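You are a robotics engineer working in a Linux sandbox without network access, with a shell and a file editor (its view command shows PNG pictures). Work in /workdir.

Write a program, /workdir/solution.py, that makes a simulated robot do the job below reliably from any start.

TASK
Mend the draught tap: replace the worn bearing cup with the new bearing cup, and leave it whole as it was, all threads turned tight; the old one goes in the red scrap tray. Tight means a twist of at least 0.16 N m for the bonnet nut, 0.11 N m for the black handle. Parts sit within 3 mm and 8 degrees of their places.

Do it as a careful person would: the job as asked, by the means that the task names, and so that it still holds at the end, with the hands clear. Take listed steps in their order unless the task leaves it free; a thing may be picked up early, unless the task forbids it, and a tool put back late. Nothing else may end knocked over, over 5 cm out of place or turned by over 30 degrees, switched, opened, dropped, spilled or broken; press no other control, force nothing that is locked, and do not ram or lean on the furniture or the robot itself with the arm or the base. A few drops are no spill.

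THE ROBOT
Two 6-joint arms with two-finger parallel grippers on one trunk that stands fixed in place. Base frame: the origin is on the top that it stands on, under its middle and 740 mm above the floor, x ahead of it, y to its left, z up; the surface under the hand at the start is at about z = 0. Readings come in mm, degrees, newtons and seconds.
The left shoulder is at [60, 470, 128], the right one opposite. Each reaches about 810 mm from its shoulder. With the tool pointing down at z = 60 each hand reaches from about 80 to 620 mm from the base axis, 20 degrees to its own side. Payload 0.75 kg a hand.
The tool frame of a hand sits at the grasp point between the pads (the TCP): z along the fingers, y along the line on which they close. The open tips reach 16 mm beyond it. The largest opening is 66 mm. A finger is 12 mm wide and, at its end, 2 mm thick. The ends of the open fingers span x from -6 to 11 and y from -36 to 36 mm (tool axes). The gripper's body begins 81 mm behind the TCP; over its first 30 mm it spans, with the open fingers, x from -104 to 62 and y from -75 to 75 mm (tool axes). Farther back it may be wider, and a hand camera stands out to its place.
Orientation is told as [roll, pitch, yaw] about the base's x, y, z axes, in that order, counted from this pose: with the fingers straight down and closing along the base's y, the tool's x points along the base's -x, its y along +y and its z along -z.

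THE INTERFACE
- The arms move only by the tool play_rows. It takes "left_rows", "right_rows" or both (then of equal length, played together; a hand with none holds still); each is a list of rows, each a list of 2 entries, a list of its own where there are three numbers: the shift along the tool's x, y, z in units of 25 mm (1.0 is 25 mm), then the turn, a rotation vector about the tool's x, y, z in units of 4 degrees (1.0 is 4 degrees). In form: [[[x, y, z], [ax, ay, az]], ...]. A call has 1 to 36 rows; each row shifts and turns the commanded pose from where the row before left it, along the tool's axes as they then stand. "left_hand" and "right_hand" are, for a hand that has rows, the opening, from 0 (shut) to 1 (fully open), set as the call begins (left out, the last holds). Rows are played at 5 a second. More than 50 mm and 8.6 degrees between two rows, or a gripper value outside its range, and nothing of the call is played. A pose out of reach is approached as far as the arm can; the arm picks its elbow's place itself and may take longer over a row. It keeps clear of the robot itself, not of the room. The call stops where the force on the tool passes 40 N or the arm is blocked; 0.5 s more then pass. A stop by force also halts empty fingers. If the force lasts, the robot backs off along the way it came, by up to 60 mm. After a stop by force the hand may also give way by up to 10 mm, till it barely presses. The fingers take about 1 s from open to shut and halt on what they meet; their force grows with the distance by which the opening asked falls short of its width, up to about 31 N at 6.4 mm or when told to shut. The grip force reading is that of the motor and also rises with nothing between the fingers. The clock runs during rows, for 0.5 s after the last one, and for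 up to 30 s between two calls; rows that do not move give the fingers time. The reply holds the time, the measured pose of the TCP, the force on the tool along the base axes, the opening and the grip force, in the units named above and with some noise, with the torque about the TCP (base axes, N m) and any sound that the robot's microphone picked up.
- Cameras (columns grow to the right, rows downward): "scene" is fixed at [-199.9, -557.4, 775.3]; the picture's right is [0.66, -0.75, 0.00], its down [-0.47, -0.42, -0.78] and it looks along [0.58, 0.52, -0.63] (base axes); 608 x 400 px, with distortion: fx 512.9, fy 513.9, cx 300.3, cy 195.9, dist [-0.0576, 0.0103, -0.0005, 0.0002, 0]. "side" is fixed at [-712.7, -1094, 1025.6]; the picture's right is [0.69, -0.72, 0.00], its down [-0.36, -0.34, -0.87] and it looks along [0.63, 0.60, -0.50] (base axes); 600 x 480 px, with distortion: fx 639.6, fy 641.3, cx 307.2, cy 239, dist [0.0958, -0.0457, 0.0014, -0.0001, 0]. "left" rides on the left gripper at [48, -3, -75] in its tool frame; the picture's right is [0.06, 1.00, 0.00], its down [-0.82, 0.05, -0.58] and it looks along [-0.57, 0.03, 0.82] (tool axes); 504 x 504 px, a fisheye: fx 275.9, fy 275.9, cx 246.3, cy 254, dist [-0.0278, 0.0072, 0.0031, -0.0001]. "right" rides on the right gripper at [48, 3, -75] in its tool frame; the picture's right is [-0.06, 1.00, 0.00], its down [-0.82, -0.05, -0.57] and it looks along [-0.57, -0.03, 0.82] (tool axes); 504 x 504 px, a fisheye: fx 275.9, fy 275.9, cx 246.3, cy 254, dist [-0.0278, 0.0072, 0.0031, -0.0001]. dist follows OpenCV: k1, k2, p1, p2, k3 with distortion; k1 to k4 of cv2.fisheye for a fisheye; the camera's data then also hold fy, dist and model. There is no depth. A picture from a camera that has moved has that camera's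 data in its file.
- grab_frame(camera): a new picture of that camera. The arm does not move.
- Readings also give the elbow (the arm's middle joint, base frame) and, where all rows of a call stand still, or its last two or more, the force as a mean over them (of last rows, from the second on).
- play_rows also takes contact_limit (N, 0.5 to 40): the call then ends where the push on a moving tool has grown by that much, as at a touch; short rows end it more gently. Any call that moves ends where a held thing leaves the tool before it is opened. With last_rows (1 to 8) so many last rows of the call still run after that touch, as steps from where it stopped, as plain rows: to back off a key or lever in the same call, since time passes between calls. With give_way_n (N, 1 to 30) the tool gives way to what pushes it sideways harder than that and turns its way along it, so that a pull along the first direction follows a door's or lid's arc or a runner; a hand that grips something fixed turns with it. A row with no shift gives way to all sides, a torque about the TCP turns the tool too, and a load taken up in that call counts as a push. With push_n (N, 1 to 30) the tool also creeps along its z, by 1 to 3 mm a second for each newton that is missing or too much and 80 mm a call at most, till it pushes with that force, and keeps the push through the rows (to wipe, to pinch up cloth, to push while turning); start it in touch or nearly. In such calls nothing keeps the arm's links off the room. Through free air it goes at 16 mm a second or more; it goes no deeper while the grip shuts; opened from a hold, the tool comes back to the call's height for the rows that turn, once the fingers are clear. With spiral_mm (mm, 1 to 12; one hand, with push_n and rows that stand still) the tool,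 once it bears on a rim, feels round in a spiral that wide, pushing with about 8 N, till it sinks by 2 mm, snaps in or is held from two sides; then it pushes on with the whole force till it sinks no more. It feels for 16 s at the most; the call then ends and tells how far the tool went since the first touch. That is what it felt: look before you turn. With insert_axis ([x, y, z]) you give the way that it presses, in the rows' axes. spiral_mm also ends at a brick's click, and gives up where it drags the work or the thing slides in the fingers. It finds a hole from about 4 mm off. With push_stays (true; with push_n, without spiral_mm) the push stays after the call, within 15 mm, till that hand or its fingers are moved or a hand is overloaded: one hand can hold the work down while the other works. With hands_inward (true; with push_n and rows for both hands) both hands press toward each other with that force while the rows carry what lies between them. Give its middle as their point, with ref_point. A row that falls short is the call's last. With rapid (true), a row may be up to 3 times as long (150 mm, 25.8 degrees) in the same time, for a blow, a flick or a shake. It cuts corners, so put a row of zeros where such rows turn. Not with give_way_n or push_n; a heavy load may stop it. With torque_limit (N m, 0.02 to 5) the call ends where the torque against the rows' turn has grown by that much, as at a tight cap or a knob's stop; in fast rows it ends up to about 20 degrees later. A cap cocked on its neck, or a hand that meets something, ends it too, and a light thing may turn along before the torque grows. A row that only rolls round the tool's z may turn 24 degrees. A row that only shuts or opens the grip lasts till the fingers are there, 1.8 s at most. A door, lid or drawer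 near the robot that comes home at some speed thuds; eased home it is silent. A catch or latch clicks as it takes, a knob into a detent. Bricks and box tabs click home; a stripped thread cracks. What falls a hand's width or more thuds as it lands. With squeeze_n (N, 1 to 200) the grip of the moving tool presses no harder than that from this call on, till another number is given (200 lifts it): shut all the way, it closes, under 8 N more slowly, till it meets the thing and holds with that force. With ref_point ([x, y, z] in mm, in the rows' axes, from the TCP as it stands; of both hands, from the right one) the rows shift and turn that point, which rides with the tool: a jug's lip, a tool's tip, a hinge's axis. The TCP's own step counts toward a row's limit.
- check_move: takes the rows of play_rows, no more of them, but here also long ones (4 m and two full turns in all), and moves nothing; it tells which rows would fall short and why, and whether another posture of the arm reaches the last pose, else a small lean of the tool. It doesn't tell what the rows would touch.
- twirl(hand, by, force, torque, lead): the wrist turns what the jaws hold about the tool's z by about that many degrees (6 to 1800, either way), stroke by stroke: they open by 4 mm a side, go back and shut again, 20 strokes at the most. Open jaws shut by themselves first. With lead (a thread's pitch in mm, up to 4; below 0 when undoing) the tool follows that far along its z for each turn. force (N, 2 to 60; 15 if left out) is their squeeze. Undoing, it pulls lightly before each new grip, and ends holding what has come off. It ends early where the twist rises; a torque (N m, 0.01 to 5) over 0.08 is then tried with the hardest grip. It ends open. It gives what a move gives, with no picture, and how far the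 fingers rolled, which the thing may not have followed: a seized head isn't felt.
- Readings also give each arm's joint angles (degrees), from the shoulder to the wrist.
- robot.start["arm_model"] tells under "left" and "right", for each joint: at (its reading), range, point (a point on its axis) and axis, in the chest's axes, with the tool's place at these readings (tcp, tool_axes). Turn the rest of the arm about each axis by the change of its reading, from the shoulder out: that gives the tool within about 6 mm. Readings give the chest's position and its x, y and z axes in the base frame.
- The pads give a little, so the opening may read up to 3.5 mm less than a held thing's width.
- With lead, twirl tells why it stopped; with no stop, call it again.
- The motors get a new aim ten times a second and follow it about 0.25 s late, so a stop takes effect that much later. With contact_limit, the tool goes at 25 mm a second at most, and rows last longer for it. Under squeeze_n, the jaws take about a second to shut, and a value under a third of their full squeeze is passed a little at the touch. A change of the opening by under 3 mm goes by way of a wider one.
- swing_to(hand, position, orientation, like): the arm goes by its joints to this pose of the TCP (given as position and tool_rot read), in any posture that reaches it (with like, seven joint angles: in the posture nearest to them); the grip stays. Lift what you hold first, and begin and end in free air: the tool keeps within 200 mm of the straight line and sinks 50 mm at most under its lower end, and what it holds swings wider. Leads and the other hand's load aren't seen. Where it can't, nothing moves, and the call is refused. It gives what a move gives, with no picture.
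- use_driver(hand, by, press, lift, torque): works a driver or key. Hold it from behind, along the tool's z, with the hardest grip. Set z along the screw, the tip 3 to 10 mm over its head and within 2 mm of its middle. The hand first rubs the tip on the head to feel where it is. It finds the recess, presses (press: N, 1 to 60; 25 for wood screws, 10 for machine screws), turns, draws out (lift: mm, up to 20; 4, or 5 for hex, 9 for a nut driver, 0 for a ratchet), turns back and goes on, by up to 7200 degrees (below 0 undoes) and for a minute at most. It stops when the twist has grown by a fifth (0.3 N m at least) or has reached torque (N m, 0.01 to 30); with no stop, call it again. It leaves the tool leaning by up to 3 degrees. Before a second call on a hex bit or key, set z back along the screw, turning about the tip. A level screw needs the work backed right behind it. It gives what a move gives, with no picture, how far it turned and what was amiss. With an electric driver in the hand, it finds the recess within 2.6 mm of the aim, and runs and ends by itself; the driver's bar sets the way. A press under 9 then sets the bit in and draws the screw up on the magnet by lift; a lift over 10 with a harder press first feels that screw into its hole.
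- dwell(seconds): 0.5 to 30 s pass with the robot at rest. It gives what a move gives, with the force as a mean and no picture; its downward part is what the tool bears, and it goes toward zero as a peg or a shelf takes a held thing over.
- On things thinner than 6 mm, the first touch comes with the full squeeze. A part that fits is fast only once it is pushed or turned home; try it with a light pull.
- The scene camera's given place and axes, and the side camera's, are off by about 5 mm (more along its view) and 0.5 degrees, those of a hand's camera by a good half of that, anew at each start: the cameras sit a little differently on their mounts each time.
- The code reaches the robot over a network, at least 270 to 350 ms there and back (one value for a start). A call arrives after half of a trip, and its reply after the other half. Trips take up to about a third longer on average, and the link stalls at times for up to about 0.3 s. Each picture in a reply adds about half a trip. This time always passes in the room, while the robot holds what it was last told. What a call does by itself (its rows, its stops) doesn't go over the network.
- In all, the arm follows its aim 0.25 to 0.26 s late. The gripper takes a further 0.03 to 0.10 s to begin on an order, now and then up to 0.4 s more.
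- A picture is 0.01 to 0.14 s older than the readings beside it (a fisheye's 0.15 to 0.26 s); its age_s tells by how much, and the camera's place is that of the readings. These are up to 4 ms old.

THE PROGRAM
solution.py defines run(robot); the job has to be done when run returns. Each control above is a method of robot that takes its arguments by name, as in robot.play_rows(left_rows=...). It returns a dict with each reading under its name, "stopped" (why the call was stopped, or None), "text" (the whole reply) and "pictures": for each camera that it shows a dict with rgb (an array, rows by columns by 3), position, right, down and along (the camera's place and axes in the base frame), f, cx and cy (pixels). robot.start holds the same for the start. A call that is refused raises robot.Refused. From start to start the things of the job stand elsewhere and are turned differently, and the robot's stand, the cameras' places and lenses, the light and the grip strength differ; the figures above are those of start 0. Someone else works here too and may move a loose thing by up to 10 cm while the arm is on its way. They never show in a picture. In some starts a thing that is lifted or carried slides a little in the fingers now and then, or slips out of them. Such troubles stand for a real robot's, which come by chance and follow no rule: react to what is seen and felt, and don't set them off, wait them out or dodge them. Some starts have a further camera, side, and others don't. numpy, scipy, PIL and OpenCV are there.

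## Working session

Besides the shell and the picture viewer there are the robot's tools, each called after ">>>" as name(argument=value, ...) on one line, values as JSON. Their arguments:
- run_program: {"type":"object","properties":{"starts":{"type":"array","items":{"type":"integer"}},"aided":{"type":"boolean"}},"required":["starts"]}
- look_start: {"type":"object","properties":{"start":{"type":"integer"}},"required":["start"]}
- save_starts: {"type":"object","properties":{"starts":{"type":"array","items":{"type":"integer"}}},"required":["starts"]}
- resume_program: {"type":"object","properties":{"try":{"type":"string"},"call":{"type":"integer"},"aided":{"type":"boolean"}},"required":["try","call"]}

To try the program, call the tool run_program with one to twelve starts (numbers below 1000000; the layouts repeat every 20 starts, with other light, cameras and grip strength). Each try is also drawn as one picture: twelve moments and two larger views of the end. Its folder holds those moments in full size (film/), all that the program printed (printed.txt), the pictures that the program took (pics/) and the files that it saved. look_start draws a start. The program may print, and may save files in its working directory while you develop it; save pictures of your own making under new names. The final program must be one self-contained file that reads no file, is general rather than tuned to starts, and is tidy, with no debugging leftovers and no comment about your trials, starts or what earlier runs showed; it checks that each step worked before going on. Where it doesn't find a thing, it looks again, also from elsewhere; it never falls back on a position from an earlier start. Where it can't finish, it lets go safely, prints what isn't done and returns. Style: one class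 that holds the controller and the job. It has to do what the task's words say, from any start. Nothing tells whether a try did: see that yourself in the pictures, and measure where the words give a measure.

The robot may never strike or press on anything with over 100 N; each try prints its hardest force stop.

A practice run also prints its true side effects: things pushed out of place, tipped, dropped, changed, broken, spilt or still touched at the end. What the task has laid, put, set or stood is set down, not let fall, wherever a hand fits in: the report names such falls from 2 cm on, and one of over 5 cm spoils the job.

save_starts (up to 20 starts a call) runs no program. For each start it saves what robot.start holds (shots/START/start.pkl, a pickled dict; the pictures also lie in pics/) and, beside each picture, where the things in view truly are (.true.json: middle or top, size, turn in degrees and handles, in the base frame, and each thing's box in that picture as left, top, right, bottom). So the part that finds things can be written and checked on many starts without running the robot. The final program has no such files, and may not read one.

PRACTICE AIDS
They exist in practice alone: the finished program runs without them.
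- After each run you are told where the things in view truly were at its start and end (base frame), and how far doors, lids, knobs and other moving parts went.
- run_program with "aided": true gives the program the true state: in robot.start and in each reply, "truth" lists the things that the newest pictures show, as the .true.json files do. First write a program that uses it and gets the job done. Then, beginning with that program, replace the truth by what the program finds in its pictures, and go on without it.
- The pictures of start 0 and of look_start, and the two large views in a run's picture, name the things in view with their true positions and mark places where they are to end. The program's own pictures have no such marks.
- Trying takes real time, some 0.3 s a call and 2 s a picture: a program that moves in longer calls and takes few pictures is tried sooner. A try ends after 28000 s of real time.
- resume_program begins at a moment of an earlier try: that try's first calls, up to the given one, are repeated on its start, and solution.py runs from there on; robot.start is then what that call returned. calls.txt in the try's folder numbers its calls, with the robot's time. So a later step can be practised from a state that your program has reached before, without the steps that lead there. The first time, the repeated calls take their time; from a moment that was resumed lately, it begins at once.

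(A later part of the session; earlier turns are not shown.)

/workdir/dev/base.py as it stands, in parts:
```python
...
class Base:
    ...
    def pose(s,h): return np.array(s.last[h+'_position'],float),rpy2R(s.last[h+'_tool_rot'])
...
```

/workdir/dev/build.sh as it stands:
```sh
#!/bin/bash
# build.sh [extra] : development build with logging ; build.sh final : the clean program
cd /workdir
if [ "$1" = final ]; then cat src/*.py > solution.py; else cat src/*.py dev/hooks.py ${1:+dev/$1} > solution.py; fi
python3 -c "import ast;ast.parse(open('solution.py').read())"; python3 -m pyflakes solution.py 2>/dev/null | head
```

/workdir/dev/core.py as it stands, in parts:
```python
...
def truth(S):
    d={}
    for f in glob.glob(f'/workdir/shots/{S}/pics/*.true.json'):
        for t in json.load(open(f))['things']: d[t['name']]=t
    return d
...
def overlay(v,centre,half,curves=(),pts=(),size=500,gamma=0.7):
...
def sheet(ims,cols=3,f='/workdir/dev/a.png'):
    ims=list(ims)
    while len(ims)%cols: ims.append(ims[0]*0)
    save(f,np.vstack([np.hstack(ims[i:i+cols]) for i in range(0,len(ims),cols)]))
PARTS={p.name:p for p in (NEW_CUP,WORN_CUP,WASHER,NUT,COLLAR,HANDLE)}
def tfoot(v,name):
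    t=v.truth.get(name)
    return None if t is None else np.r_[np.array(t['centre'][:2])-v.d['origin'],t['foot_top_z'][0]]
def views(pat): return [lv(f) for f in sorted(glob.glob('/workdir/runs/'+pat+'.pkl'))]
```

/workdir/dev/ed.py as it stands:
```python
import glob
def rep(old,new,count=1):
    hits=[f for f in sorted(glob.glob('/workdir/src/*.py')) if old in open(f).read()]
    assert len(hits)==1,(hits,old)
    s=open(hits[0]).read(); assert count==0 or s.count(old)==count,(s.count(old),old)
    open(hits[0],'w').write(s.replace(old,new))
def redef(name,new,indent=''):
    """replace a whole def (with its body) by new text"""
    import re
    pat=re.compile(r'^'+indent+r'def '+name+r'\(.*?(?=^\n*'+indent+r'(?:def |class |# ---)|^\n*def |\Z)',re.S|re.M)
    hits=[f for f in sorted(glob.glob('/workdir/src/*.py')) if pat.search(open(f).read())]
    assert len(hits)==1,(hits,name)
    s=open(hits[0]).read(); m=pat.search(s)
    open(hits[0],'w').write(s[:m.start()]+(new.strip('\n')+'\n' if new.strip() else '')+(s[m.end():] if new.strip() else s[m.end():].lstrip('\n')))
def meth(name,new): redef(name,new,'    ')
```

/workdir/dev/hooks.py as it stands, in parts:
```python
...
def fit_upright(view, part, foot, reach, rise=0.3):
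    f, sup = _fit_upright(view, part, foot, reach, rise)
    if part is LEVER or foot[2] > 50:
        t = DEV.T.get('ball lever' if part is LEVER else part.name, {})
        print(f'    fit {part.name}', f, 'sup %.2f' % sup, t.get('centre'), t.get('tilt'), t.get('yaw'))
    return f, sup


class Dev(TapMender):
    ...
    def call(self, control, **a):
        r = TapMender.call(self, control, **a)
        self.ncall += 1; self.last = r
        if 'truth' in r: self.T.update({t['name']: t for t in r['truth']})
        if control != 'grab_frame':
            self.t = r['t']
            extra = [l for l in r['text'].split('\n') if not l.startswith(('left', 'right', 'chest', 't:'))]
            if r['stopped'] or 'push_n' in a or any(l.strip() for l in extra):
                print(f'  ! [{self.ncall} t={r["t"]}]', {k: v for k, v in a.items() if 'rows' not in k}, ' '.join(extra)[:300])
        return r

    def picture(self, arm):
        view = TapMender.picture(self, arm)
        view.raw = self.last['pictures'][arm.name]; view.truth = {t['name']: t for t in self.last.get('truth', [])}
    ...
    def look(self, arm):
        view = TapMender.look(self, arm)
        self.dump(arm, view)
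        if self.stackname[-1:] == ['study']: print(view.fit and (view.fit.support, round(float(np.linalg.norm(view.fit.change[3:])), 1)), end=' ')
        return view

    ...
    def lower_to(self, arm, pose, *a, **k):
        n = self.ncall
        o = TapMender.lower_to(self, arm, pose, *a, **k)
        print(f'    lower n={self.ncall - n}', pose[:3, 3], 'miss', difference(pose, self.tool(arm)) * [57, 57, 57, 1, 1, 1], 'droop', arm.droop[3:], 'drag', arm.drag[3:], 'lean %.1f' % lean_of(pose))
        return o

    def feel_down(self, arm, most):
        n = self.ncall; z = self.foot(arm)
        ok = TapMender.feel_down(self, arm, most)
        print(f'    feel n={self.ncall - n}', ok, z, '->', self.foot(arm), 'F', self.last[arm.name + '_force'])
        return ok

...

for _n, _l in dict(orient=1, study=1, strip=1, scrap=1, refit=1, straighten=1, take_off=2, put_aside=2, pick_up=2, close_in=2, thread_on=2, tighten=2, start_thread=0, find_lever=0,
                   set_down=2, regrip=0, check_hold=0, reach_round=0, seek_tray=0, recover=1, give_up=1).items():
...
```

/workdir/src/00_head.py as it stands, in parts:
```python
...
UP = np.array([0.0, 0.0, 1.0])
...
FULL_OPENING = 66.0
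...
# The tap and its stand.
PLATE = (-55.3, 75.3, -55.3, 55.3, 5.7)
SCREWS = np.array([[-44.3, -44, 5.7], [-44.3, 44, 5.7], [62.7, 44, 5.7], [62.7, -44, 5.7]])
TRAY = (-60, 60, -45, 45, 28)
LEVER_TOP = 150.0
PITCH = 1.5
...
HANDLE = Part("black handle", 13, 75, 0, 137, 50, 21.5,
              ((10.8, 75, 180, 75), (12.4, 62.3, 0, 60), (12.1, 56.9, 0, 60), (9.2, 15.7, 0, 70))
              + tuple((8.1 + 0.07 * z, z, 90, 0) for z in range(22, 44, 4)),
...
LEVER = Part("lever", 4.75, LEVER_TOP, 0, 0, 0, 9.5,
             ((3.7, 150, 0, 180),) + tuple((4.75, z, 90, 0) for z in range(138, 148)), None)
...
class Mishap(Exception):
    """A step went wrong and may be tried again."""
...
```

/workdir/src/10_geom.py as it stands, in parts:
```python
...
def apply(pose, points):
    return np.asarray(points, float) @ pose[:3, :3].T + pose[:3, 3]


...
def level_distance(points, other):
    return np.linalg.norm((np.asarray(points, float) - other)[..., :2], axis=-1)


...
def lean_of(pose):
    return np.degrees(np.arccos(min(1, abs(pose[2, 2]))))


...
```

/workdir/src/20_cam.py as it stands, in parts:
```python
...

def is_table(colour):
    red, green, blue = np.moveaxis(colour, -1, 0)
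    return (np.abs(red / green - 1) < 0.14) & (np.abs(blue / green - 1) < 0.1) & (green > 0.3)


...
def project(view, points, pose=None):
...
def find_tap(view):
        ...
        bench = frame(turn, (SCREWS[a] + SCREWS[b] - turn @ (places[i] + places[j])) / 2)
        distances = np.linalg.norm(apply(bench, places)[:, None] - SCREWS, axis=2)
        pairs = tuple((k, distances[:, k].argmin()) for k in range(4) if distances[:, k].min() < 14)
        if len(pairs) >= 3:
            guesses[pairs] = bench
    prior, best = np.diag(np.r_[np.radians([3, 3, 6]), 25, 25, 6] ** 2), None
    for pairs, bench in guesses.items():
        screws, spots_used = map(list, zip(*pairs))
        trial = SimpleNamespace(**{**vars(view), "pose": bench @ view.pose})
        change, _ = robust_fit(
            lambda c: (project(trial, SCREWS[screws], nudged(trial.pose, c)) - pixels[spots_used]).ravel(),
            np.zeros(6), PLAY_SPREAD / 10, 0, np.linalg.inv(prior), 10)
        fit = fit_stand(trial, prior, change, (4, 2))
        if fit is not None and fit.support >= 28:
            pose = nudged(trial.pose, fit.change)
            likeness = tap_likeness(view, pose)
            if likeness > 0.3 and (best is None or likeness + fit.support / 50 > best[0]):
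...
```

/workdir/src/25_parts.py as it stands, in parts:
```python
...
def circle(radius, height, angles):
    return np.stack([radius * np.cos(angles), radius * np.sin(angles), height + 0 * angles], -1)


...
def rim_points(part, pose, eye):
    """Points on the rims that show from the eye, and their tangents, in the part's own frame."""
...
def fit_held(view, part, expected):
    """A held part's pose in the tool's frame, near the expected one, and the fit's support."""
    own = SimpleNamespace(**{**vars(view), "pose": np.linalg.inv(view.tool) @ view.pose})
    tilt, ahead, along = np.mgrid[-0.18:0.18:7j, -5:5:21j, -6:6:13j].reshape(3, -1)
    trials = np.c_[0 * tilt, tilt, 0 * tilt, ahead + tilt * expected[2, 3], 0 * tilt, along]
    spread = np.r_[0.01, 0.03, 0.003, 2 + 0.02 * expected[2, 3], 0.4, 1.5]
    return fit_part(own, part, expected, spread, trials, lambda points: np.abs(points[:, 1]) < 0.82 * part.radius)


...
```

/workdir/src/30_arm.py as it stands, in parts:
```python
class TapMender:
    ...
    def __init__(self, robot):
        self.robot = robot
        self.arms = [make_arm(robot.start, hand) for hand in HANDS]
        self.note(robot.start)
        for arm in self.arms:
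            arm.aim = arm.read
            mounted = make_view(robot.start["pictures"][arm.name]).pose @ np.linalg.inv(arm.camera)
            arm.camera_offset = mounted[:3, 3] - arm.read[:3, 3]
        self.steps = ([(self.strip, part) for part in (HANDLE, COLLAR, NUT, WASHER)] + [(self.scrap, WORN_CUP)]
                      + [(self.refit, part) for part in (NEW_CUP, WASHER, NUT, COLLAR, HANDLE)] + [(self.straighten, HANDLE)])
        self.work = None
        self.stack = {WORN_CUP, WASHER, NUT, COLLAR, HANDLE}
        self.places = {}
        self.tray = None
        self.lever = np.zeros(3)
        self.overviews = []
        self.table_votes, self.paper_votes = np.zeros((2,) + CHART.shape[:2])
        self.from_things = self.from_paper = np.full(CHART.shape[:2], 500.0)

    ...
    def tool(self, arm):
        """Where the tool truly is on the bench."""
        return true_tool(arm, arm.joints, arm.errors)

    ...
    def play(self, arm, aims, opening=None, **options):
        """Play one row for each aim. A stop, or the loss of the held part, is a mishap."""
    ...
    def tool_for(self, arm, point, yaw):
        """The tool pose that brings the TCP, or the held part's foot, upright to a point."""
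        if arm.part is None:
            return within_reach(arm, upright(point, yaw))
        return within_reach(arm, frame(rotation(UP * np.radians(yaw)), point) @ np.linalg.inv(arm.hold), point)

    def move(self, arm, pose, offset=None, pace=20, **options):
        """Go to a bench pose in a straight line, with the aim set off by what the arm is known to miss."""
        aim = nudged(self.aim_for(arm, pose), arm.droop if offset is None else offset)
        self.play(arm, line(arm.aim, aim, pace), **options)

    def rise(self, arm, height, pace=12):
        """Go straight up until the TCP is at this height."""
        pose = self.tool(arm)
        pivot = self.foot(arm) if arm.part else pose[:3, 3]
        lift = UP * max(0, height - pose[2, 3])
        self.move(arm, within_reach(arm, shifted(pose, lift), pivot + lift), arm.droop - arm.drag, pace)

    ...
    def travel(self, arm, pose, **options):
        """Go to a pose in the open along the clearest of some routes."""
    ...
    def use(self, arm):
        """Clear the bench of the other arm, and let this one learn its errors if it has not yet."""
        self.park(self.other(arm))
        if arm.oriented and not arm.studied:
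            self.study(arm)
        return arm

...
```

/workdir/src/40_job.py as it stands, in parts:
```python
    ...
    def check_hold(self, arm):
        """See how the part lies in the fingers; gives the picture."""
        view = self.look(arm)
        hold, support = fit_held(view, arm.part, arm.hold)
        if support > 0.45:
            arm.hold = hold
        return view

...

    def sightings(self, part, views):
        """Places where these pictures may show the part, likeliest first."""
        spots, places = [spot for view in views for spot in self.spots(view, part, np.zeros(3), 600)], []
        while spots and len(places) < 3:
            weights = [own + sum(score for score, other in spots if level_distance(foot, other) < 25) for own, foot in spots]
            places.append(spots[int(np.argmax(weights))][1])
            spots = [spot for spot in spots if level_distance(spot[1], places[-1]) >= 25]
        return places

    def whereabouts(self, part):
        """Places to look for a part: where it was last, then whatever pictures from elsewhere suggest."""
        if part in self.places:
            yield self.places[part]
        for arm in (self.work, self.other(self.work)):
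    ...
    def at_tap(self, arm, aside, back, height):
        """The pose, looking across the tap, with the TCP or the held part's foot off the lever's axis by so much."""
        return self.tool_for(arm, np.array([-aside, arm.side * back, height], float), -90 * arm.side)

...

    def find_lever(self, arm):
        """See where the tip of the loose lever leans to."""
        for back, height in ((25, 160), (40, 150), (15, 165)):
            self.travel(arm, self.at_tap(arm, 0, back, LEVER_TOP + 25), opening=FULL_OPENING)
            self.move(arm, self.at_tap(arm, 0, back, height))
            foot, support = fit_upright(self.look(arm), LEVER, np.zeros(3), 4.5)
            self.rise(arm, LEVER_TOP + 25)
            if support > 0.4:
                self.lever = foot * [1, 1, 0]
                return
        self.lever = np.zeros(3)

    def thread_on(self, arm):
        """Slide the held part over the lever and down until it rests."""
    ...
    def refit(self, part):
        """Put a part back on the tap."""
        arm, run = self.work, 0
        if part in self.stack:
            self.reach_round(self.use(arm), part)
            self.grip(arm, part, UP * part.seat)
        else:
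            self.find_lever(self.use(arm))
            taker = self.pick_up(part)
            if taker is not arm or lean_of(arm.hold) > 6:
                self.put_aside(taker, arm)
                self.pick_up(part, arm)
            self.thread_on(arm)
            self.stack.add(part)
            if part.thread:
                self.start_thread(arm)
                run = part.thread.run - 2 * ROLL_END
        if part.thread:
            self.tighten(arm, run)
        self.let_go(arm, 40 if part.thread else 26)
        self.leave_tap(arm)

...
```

View /workdir/dev/a.png

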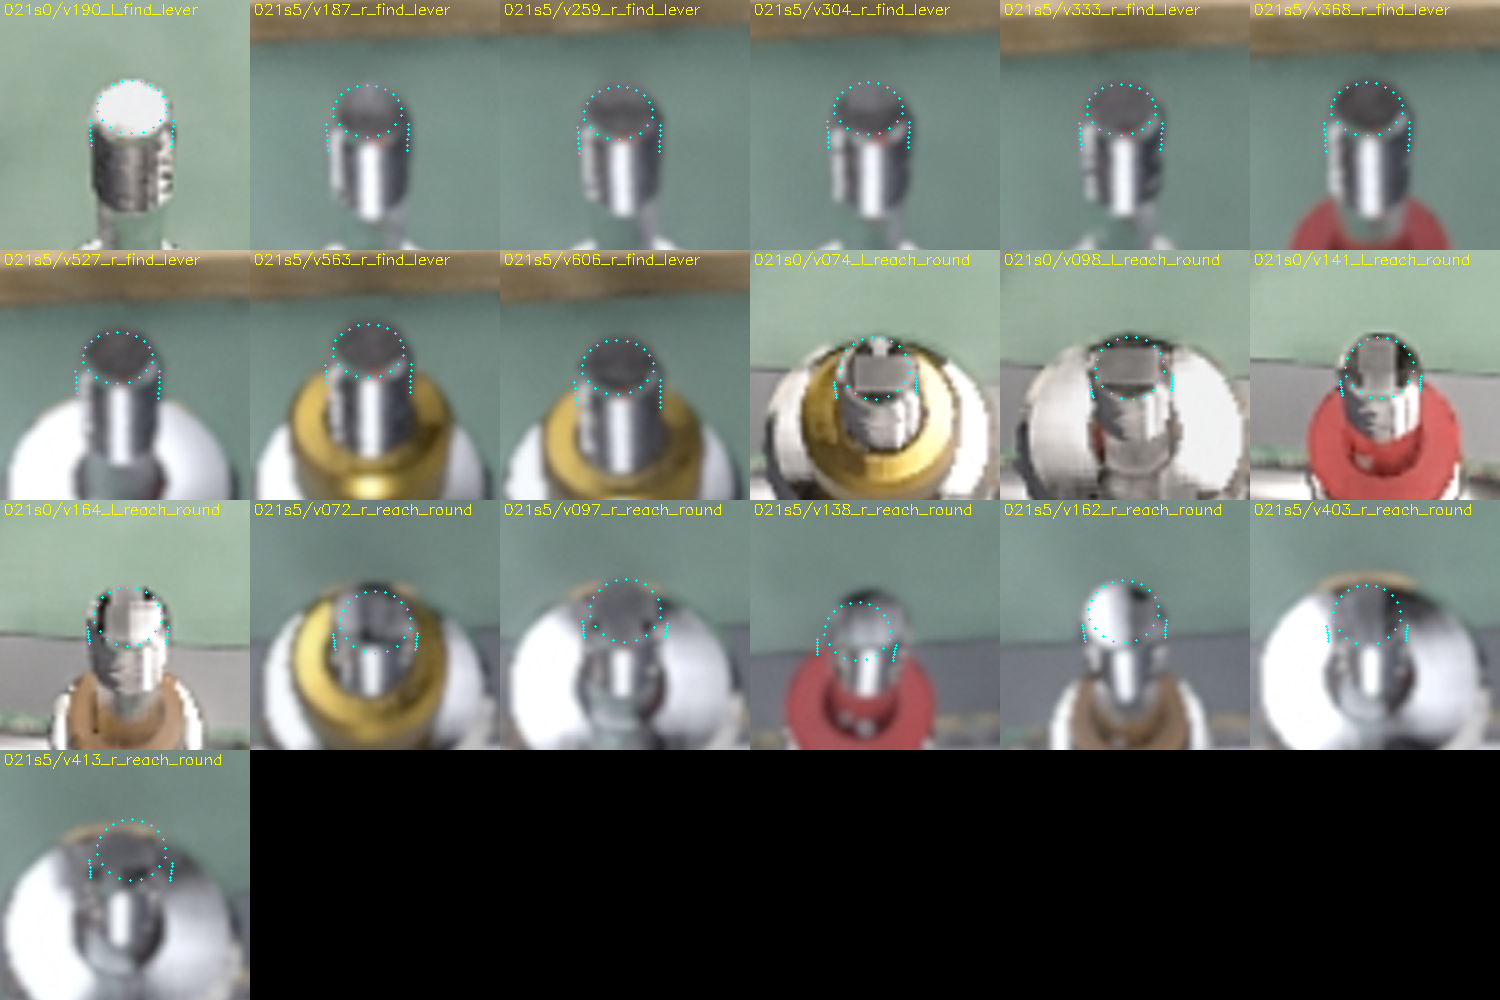

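```bash
cd /workdir/dev && cat > q13.py <<'EOF'
from core import *
import sys
ims=[]
for v in views(sys.argv[1]+'/v*check_hold'):
    if not v.d['part'].endswith(sys.argv[2]): continue
    P=PARTS[v.d['part']]; h,sup=fit_held(v,P,v.d['hold']); W=v.tool@h; t=v.truth[P.name]
    print(v.name,v.d['hold'][:3,3],h[:3,3],round(sup,2),'lean of fit %.1f'%lean_of(W),'true tilt',t['tilt'],apply(np.linalg.inv(v.tool),tfoot(v,P.name)),v.tool[:3,3])
    pts,_=rim_points(P,W,v.pose[:3,3])
    ims.append(overlay(v,project(v,apply(W,UP*P.height*.6)),40 if P.radius<12 else 110,[project(v,apply(W,pts))],size=500,gamma=0.5))
sheet(ims[:6],3)
EOF
python3 q13.py '021*' handle
```

```text
021s0/v059_l_check_hold [-0.54  0.   49.2 ] [ 2.45 -0.42 52.  ] 0.79 lean of fit 1.9 true tilt 1 [-0.05 -0.44 52.  ] [-103.36  111.41  117.98]
021s5/v057_r_check_hold [ 1.17  0.   49.43] [ 1.8   0.1  51.84] 0.84 lean of fit 1.0 true tilt 1 [-1.3   0.19 51.78] [ -79.95 -192.22  116.74]
021s5/v575_r_check_hold [-0.41 -0.   49.54] [ 0.22 -0.33 49.8 ] 0.74 lean of fit 0.9 true tilt 0 [-1.45 -0.85 49.24] [ -78.4  -191.55   95.24]
021s5/v577_r_check_hold [ 0.22 -0.33 49.8 ] [ 0.34 -0.68 49.89] 0.8 lean of fit 0.9 true tilt 0 [-0.48 -0.31 49.08] [-67.3   -3.39 220.08]
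021s5/v589_r_check_hold [ 0.34 -0.68 49.89] [ 0.21 -0.68 48.52] 0.8 lean of fit 1.0 true tilt 3 [-1.17 -1.18 48.44] [ -80.55 -199.79  109.43]
021s5/v617_r_check_hold [ 0.69  0.   49.13] [ 2.28 -0.04 49.75] 0.77 lean of fit 2.1 true tilt 0 [-0.7  -0.44 48.97] [ -77.67 -191.19   94.98]
021s5/v619_r_check_hold [ 2.28 -0.04 49.75] [ 2.5  -0.08 49.88] 0.8 lean of fit 0.7 true tilt 1 [ 1.06 -0.48 49.32] [-68.37   0.81 216.33]
```

View /workdir/dev/a.png

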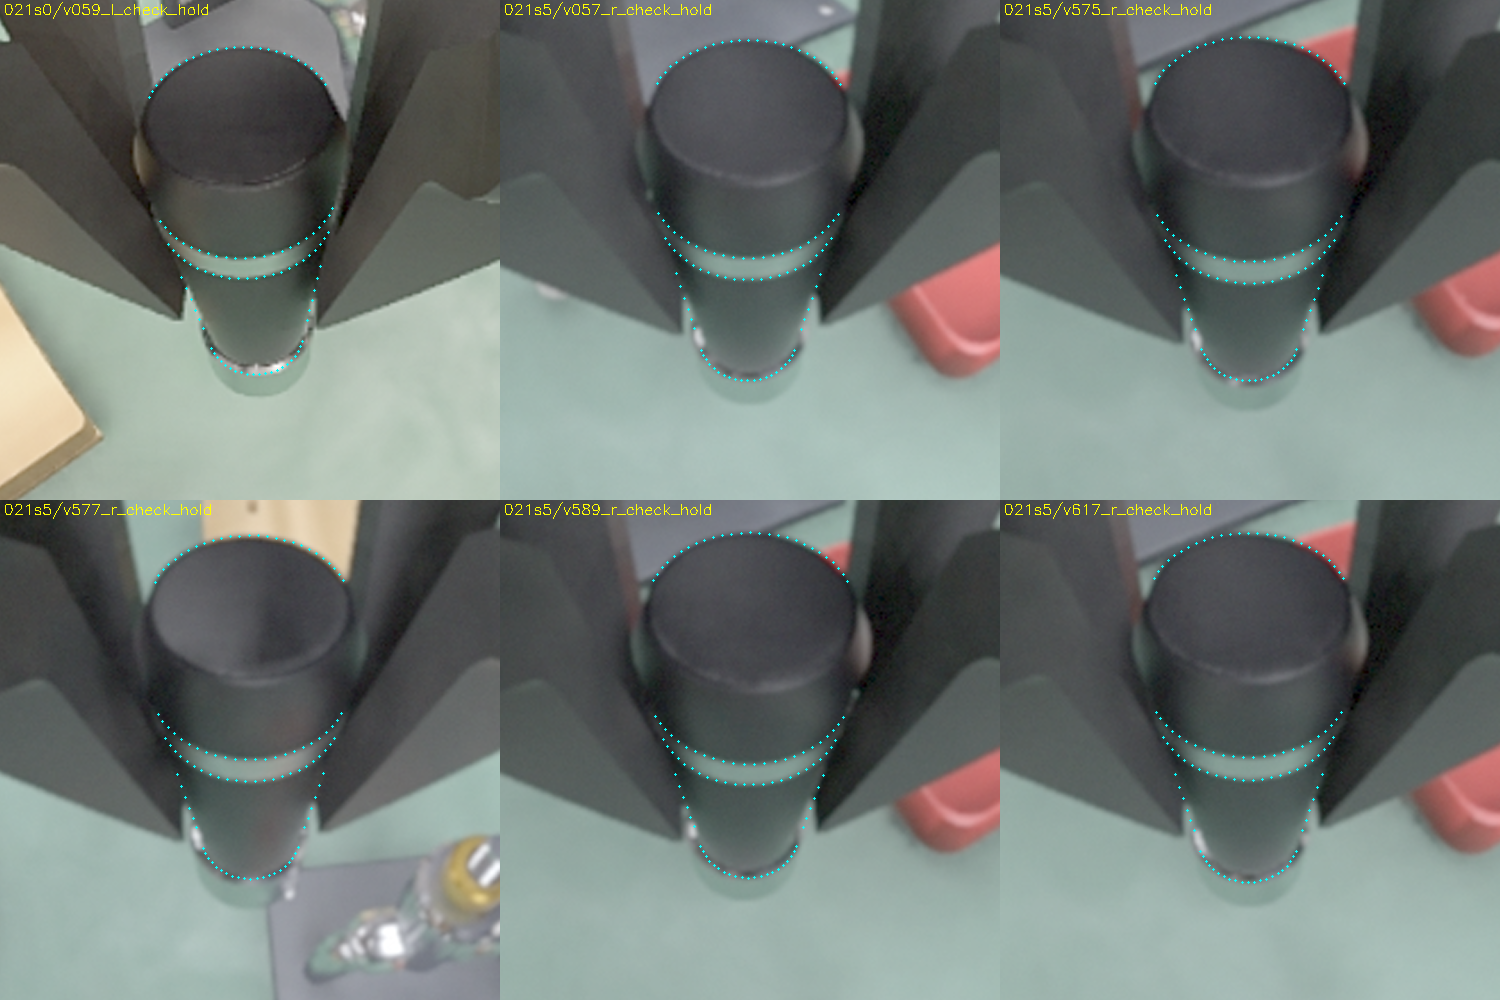

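```bash
cd /workdir/dev && cat > e2.py <<'EOF'
from ed import *
rep('PLATE = (-55.3, 75.3,','PLATE = (-54.8, 75.8,')
rep('[[-44.3, -44, 5.7], [-44.3, 44, 5.7], [62.7, 44, 5.7], [62.7, -44, 5.7]]','[[-43.8, -44, 5.7], [-43.8, 44, 5.7], [63.2, 44, 5.7], [63.2, -44, 5.7]]')
rep('(9.2, 15.7, 0, 70)','(9.8, 15.4, 0, 70)')
rep('''def is_table(colour):''','''def altered(view, **changes):
    return SimpleNamespace(**{**vars(view), **changes})


def hues(view):
    """The view with most of its brightness taken out, so that chrome stands out by its outline alone."""
    colour = ndimage.gaussian_filter(view.colour, (0.5, 0.5, 0))
    green = colour[..., 1:2]
    return altered(view, colour=np.dstack([2 * colour[..., ::2] / (green + 0.05), 0.3 * np.log(green + 0.1)]))


def is_table(colour):''')
rep('SimpleNamespace(**{**vars(view), "pose": bench @ view.pose})','altered(view, pose=bench @ view.pose)')
rep('SimpleNamespace(**{**vars(view), "pose": np.linalg.inv(view.tool) @ view.pose})','altered(view, pose=np.linalg.inv(view.tool) @ view.pose)')
meth('find_lever','''
    def find_lever(self, arm):
        """See from three sides where the tip of the loose lever leans to."""
        self.travel(arm, self.at_tap(arm, 0, 25, LEVER_TOP + 25), opening=FULL_OPENING)
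        tips = []
        for turn in (0, 35, -35):
            yaw = turn - 90 * arm.side
            self.move(arm, self.tool_for(arm, circle(-25, 162, np.radians(yaw)), yaw))
            tip, support = fit_upright(hues(self.look(arm)), LEVER, np.zeros(3), 3.5)
            tips.append(tip * [1, 1, 0] * (support > 0.4))
        self.rise(arm, LEVER_TOP + 25)
        return np.median(tips, 0)
''')
rep('''        self.lever = np.zeros(3)
''','')
meth('thread_on','''
    def feel_round(self, arm, height):
        """Where the held part has stopped above this height, feel round for the way down."""
        for _ in range(2):
            if self.foot(arm)[2] > height:
                self.play(arm, [arm.aim] * 2, push_n=6, spiral_mm=4)
        if self.foot(arm)[2] > height:
            raise Mishap(f"the {arm.part.name} does not go down the lever")

    def thread_on(self, arm, tip):
        """Slide the held part over the lever's tip and down until it rests."""
        def at_height(place, height):
            return self.tool_for(arm, place + UP * height, -90 * arm.side)
        part, axis = arm.part, np.zeros(3)
        mouth, rest = 0, part.seat
        if part.thread:
            mouth, rest = part.thread.mouth, part.seat + (part.thread.run + 170) * PITCH / 360
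        entry = LEVER_TOP - mouth
        self.travel(arm, self.at_tap(arm, 70, 0, LEVER_TOP + 22))
        self.check_hold(arm)
        self.move(arm, at_height(tip, LEVER_TOP + 22))
        offset = self.lower_to(arm, at_height(tip, entry + 2), mouth + 18, 0.7)
        self.move(arm, at_height(tip, entry - 8), offset, 2.5)
        self.feel_round(arm, entry - 3)
        if rest + 5 < self.foot(arm)[2]:
            self.move(arm, at_height(axis, rest + 5), offset, 5)
        self.feel_down(arm, 16)
        self.feel_round(arm, rest + 3.5)
''')
rep('self.find_lever(self.use(arm))','tip = self.find_lever(self.use(arm))')
rep('self.thread_on(arm)','self.thread_on(arm, tip)')
meth('sightings','''
    def sightings(self, part, views):
        """Places where these pictures may show the part, likeliest first."""
        spots, places = [spot for view in views for spot in self.spots(view, part, np.zeros(3), 600)], []
        while len(places) < 3:
            weights = [sum(score ** 3 for score, other in spots if level_distance(foot, other) < 20) + own ** 3
                       for own, foot in spots]
            if max(weights, default=0) < 0.2:
                break
            places.append(spots[int(np.argmax(weights))][1])
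            spots = [spot for spot in spots if level_distance(spot[1], places[-1]) >= 25]
        return places
''')
EOF
python3 e2.py && python3 - <<'EOF'
s=open('/workdir/dev/hooks.py').read()
s=s.replace("""' '.join(extra)[:300])
""","""' '.join(extra)[:300])
                if r['stopped']:
                    for arm in self.arms:
                        if arm.name + '_rows' in a: print('    at', self.tool(arm)[:3, 3], 'open', arm.opening, 'ff', r[arm.name + '_finger_force'], 'F', r[arm.name + '_force'], 'T', r[arm.name + '_torque'], arm.part and self.T.get(arm.part.name))
""")
open('/workdir/dev/hooks.py','w').write(s)
EOF
./build.sh
```

```text
(no output)
```

>>> run_program(starts=[1,11], aided=true)

```text
start 1: the program ran to its end; ended at 1366 s after 642 calls; force stops 0; side effects: none; picture: runs/022_start1/film.png
truly, at the start (base frame, mm): new bearing cup middle [357.0, -129.0, 9.0], turned 139.0 degrees; brass collar middle [245.0, 20.0, 130.0], turned -90.0 degrees; bonnet nut middle [245.0, 20.0, 109.0], turned -90.0 degrees; black handle middle [245.0, 20.0, 174.0], turned -90.0 degrees; tap scrap top [255.0, -270.0, 4.0], turned -90.0 degrees; red scrap tray middle [255.0, -270.0, 14.0], turned -90.0 degrees; leaflet middle [549.0, -196.0, 133.0], turned -89.0 degrees; peg board middle [245.0, 270.0, 16.0], turned -90.0 degrees
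truly, at the end (base frame, mm): new bearing cup middle [245.0, 20.0, 103.0], turned -44.0 degrees; brass collar middle [245.0, 20.0, 130.0], turned -138.0 degrees; bonnet nut middle [245.0, 20.0, 109.0], turned -32.0 degrees; black handle middle [245.0, 20.0, 174.0], turned 2.0 degrees; worn bearing cup middle [255.0, -265.0, 13.0], turned -134.0 degrees; tap scrap top [255.0, -270.0, 4.0], turned -90.0 degrees; peg board middle [245.0, 270.0, 16.0], turned -90.0 degrees; red scrap tray middle [255.0, -270.0, 14.0], turned -90.0 degrees; leaflet middle [549.0, -196.0, 133.0], turned -89.0 degrees
 1.7  0.1 16.8] tilt 0.6 true [ 1.6  0.3 17.7] tilt 0
  thread_on [512 t=1069] left [-0.3 -0.2  0. ]
    held brass collar sup 0.77 exp [ 1.7  0.1 16.8] fit [ 1.7  0.2 16.7] tilt -0.2 true [ 1.3  0.7 18. ] tilt 1
    lower n=7 [ -0.4  -1.8 168.7] miss [-0.5 -0.2 -0.1 -0.1 -2.4 -1.8] droop [0.1 0.6 2.2] drag [-2.5 -1.  -0.9] lean 0.5
  ! [524 t=1120.9] {'push_n': 6, 'spiral_mm': 4} the left tool went since the first touch: [3.3, 1.6, -0.2]
    feel n=3 True [  2.3   0.5 125.5] -> [  2.3  -0.  125.5] F [-8.7, 8.0, 11.4]
refit [529 t=1128] black handle
    fit lever [0.  0.1 0. ] sup 0.64 [245.0, 20.0, 111.0] 0 -90.0
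    fit lever [-0.5  1.1  0. ] sup 0.64 [245.0, 20.0, 111.0] 0 -90.0
    fit lever [ 0.3  1.  -0. ] sup 0.76 [245.0, 20.0, 111.0] 0 -90.0
  pick_up [537 t=1138] black handle
  close_in [537 t=1138] black handle [-135.9  144.1   -0.1] None
    find black handle near [-135.9  144.1   -0.1] -> [-135.5  144.1   -0.1] true [-135.  143.    0.]
    lower n=5 [-135.5  144.1   49.9] miss [ 0.4 -0.   0.1 -0.5  0.4 -1.6] droop [-14.9  -2.4  12.6] drag [ 0.6  4.2 -3.8] lean 0.0
    find black handle near [-135.5  144.1   -0.1] -> [-135.5  144.1   -1. ] true [-135.  143.    0.]
    grip black handle open 20.8 force 33.3 hold [ 0.1  0.  50.4] crept [ 0.1  1.  -1.5]
    held black handle sup 0.83 exp [ 0.1  0.  50.4] fit [-0.1  0.2 50.9] tilt -0.2 true [-1.5  0.3 50. ] tilt 1
  thread_on [548 t=1162] left [0. 1. 0.]
    held black handle sup 0.78 exp [-0.1  0.2 50.9] fit [-0.   0.2 49.2] tilt 0.0 true [ 0.1  0.4 48.2] tilt 1
    lower n=7 [ -0.3   1.  201.2] miss [-0.4 -0.1  0.5  0.1 -0.4  2.6] droop [-18.   -6.3  17. ] drag [ 0.7  3.3 -4. ] lean 0.2
    feel n=3 True [  0.3   1.7 141.9] -> [ -0.3   2.7 142. ] F [-2.1, 6.0, -4.0]
  tighten [565 t=1211] left 930.0
[-165 0.13] [-164 0.09] [-165 0.13] [-165 0.10] [-165 0.09] [-106 0.08] [-12 0.10] [-12 0.09] [-12 0.09] [-12 0.12] [-12 0.08] [-12 0.08] [-12 0.13] [-12 0.09] [-12 0.10] [-12 0.05] [-12 0.09] [-12 0.07] [-12 0.02] [-12 0.06] [-12 0.09] [-12 0.07] [-12 0.06] [-12 0.09] [-12 0.10] [-12 0.08] [-12 0.11] [-12 0.08] [-12 0.10] [-12 0.12] [-12 0.09] [-12 0.09] [-12 0.09] [-12 0.07] [-12 0.08] [-12 0.08] [-12 0.09] [-12 0.07] [-12 0.12] [-12 0.07] [-12 0.09] [-12 0.10] [-12 0.09] [-12 0.08] [-12 0.10] [-12 0.10] [-12 0.08] [-12 0.13] [-12 0.22] [-4 0.23] [-4 0.25] [-4 0.27] straighten [639 t=1359] black handle
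    fit black handle [ -0.3  -1.1 135.5] sup 0.83 [245.0, 20.0, 174.0] 0 2.0
end 642 1366.1 cpu 70

start 11: the program ran to its end; ended at 1541 s after 769 calls; force stops 1, the hardest at 56 N; side effects: none; picture: runs/022_start11/film.png
truly, at the start (base frame, mm): new bearing cup middle [377.0, -157.0, 9.0], turned -31.0 degrees; brass collar middle [345.0, 20.0, 130.0], turned -90.0 degrees; bonnet nut middle [345.0, 20.0, 109.0], turned -90.0 degrees; black handle middle [345.0, 20.0, 174.0], turned -90.0 degrees; tap scrap top [221.0, -40.0, 4.0], turned -38.0 degrees; red scrap tray middle [221.0, -40.0, 14.0], turned -38.0 degrees; peg board middle [345.0, 270.0, 16.0], turned -90.0 degrees; leaflet middle [574.0, -218.0, 133.0], turned -95.0 degrees
truly, at the end (base frame, mm): brass collar middle [345.0, 20.0, 130.0], turned -93.0 degrees; bonnet nut middle [345.0, 20.0, 109.0], turned -152.0 degrees; black handle middle [345.0, 20.0, 174.0], turned -89.0 degrees; worn bearing cup middle [224.0, -44.0, 13.0], turned -76.0 degrees; tap scrap top [221.0, -40.0, 4.0], turned -38.0 degrees; peg board middle [345.0, 270.0, 16.0], turned -90.0 degrees; leaflet middle [574.0, -218.0, 133.0], turned -95.0 degrees
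 the hardest at 56 N
    fit black handle [ -0.1  -2.4 133.6] sup 0.80 [345.0, 20.0, 174.0] 0 -89.0
  ! [738 t=1474.6] {'left_hand': 1.0} stops so far: 1, the hardest at 56 N
  ! [739 t=1476.5] {} stops so far: 1, the hardest at 56 N
  ! [741 t=1481.3] {} stops so far: 1, the hardest at 56 N
  ! [742 t=1485.3] {} stops so far: 1, the hardest at 56 N
  ! [743 t=1489.4] {} stops so far: 1, the hardest at 56 N
  ! [744 t=1493.4] {} stops so far: 1, the hardest at 56 N
  ! [745 t=1495.0] {'left_hand': 0.0} stops so far: 1, the hardest at 56 N
    grip black handle open 21.2 force 32.9 hold [-0.8 -0.  51.3] crept [ 0.4  0.4 -0.4]
  ! [746 t=1496.6] {'left_hand': 0.9272727272727274} stops so far: 1, the hardest at 56 N
  ! [747 t=1498.2] {} stops so far: 1, the hardest at 56 N
  ! [748 t=1499.9] {'left_hand': 0.0} stops so far: 1, the hardest at 56 N
    grip black handle open 21.5 force 33.1 hold [ 1.4  0.  53.9] crept [-0.1 -0.1  1.7]
  ! [749 t=1501.3] {'left_hand': 0.9318181818181818} stops so far: 1, the hardest at 56 N
  ! [750 t=1503.1] {} stops so far: 1, the hardest at 56 N
  ! [751 t=1504.1] {} stops so far: 1, the hardest at 56 N
  ! [752 t=1506.0] {} stops so far: 1, the hardest at 56 N
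  ! [753 t=1507.5] {'left_hand': 1.0} stops so far: 1, the hardest at 56 N
    fit black handle [  0.2  -2.3 133.7] sup 0.83 [345.0, 20.0, 174.0] 0 -89.0
  ! [755 t=1509.9] {'left_hand': 1.0} stops so far: 1, the hardest at 56 N
  ! [756 t=1511.8] {} stops so far: 1, the hardest at 56 N
  ! [758 t=1516.4] {} stops so far: 1, the hardest at 56 N
  ! [759 t=1520.4] {} stops so far: 1, the hardest at 56 N
  ! [760 t=1524.5] {} stops so far: 1, the hardest at 56 N
  ! [761 t=1526.1] {'left_hand': 0.0} stops so far: 1, the hardest at 56 N
    grip black handle open 20.9 force 33.1 hold [ 0.9  0.  51.4] crept [ 0.  -0.8  1. ]
  ! [762 t=1527.5] {'left_hand': 0.9227272727272727} stops so far: 1, the hardest at 56 N
  ! [763 t=1529.1] {} stops so far: 1, the hardest at 56 N
  ! [764 t=1530.7] {'left_hand': 0.0} stops so far: 1, the hardest at 56 N
    grip black handle open 21.1 force 33.2 hold [-1.4  0.  50.2] crept [-0.2 -1.3 -0.6]
  ! [765 t=1532.2] {'left_hand': 0.9257575757575758} stops so far: 1, the hardest at 56 N
  ! [766 t=1533.9] {} stops so far: 1, the hardest at 56 N
  ! [767 t=1534.9] {} stops so far: 1, the hardest at 56 N
  ! [768 t=1536.7] {} stops so far: 1, the hardest at 56 N
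  ! [769 t=1540.7] {} stops so far: 1, the hardest at 56 N
end 769 1540.7 cpu 68
```

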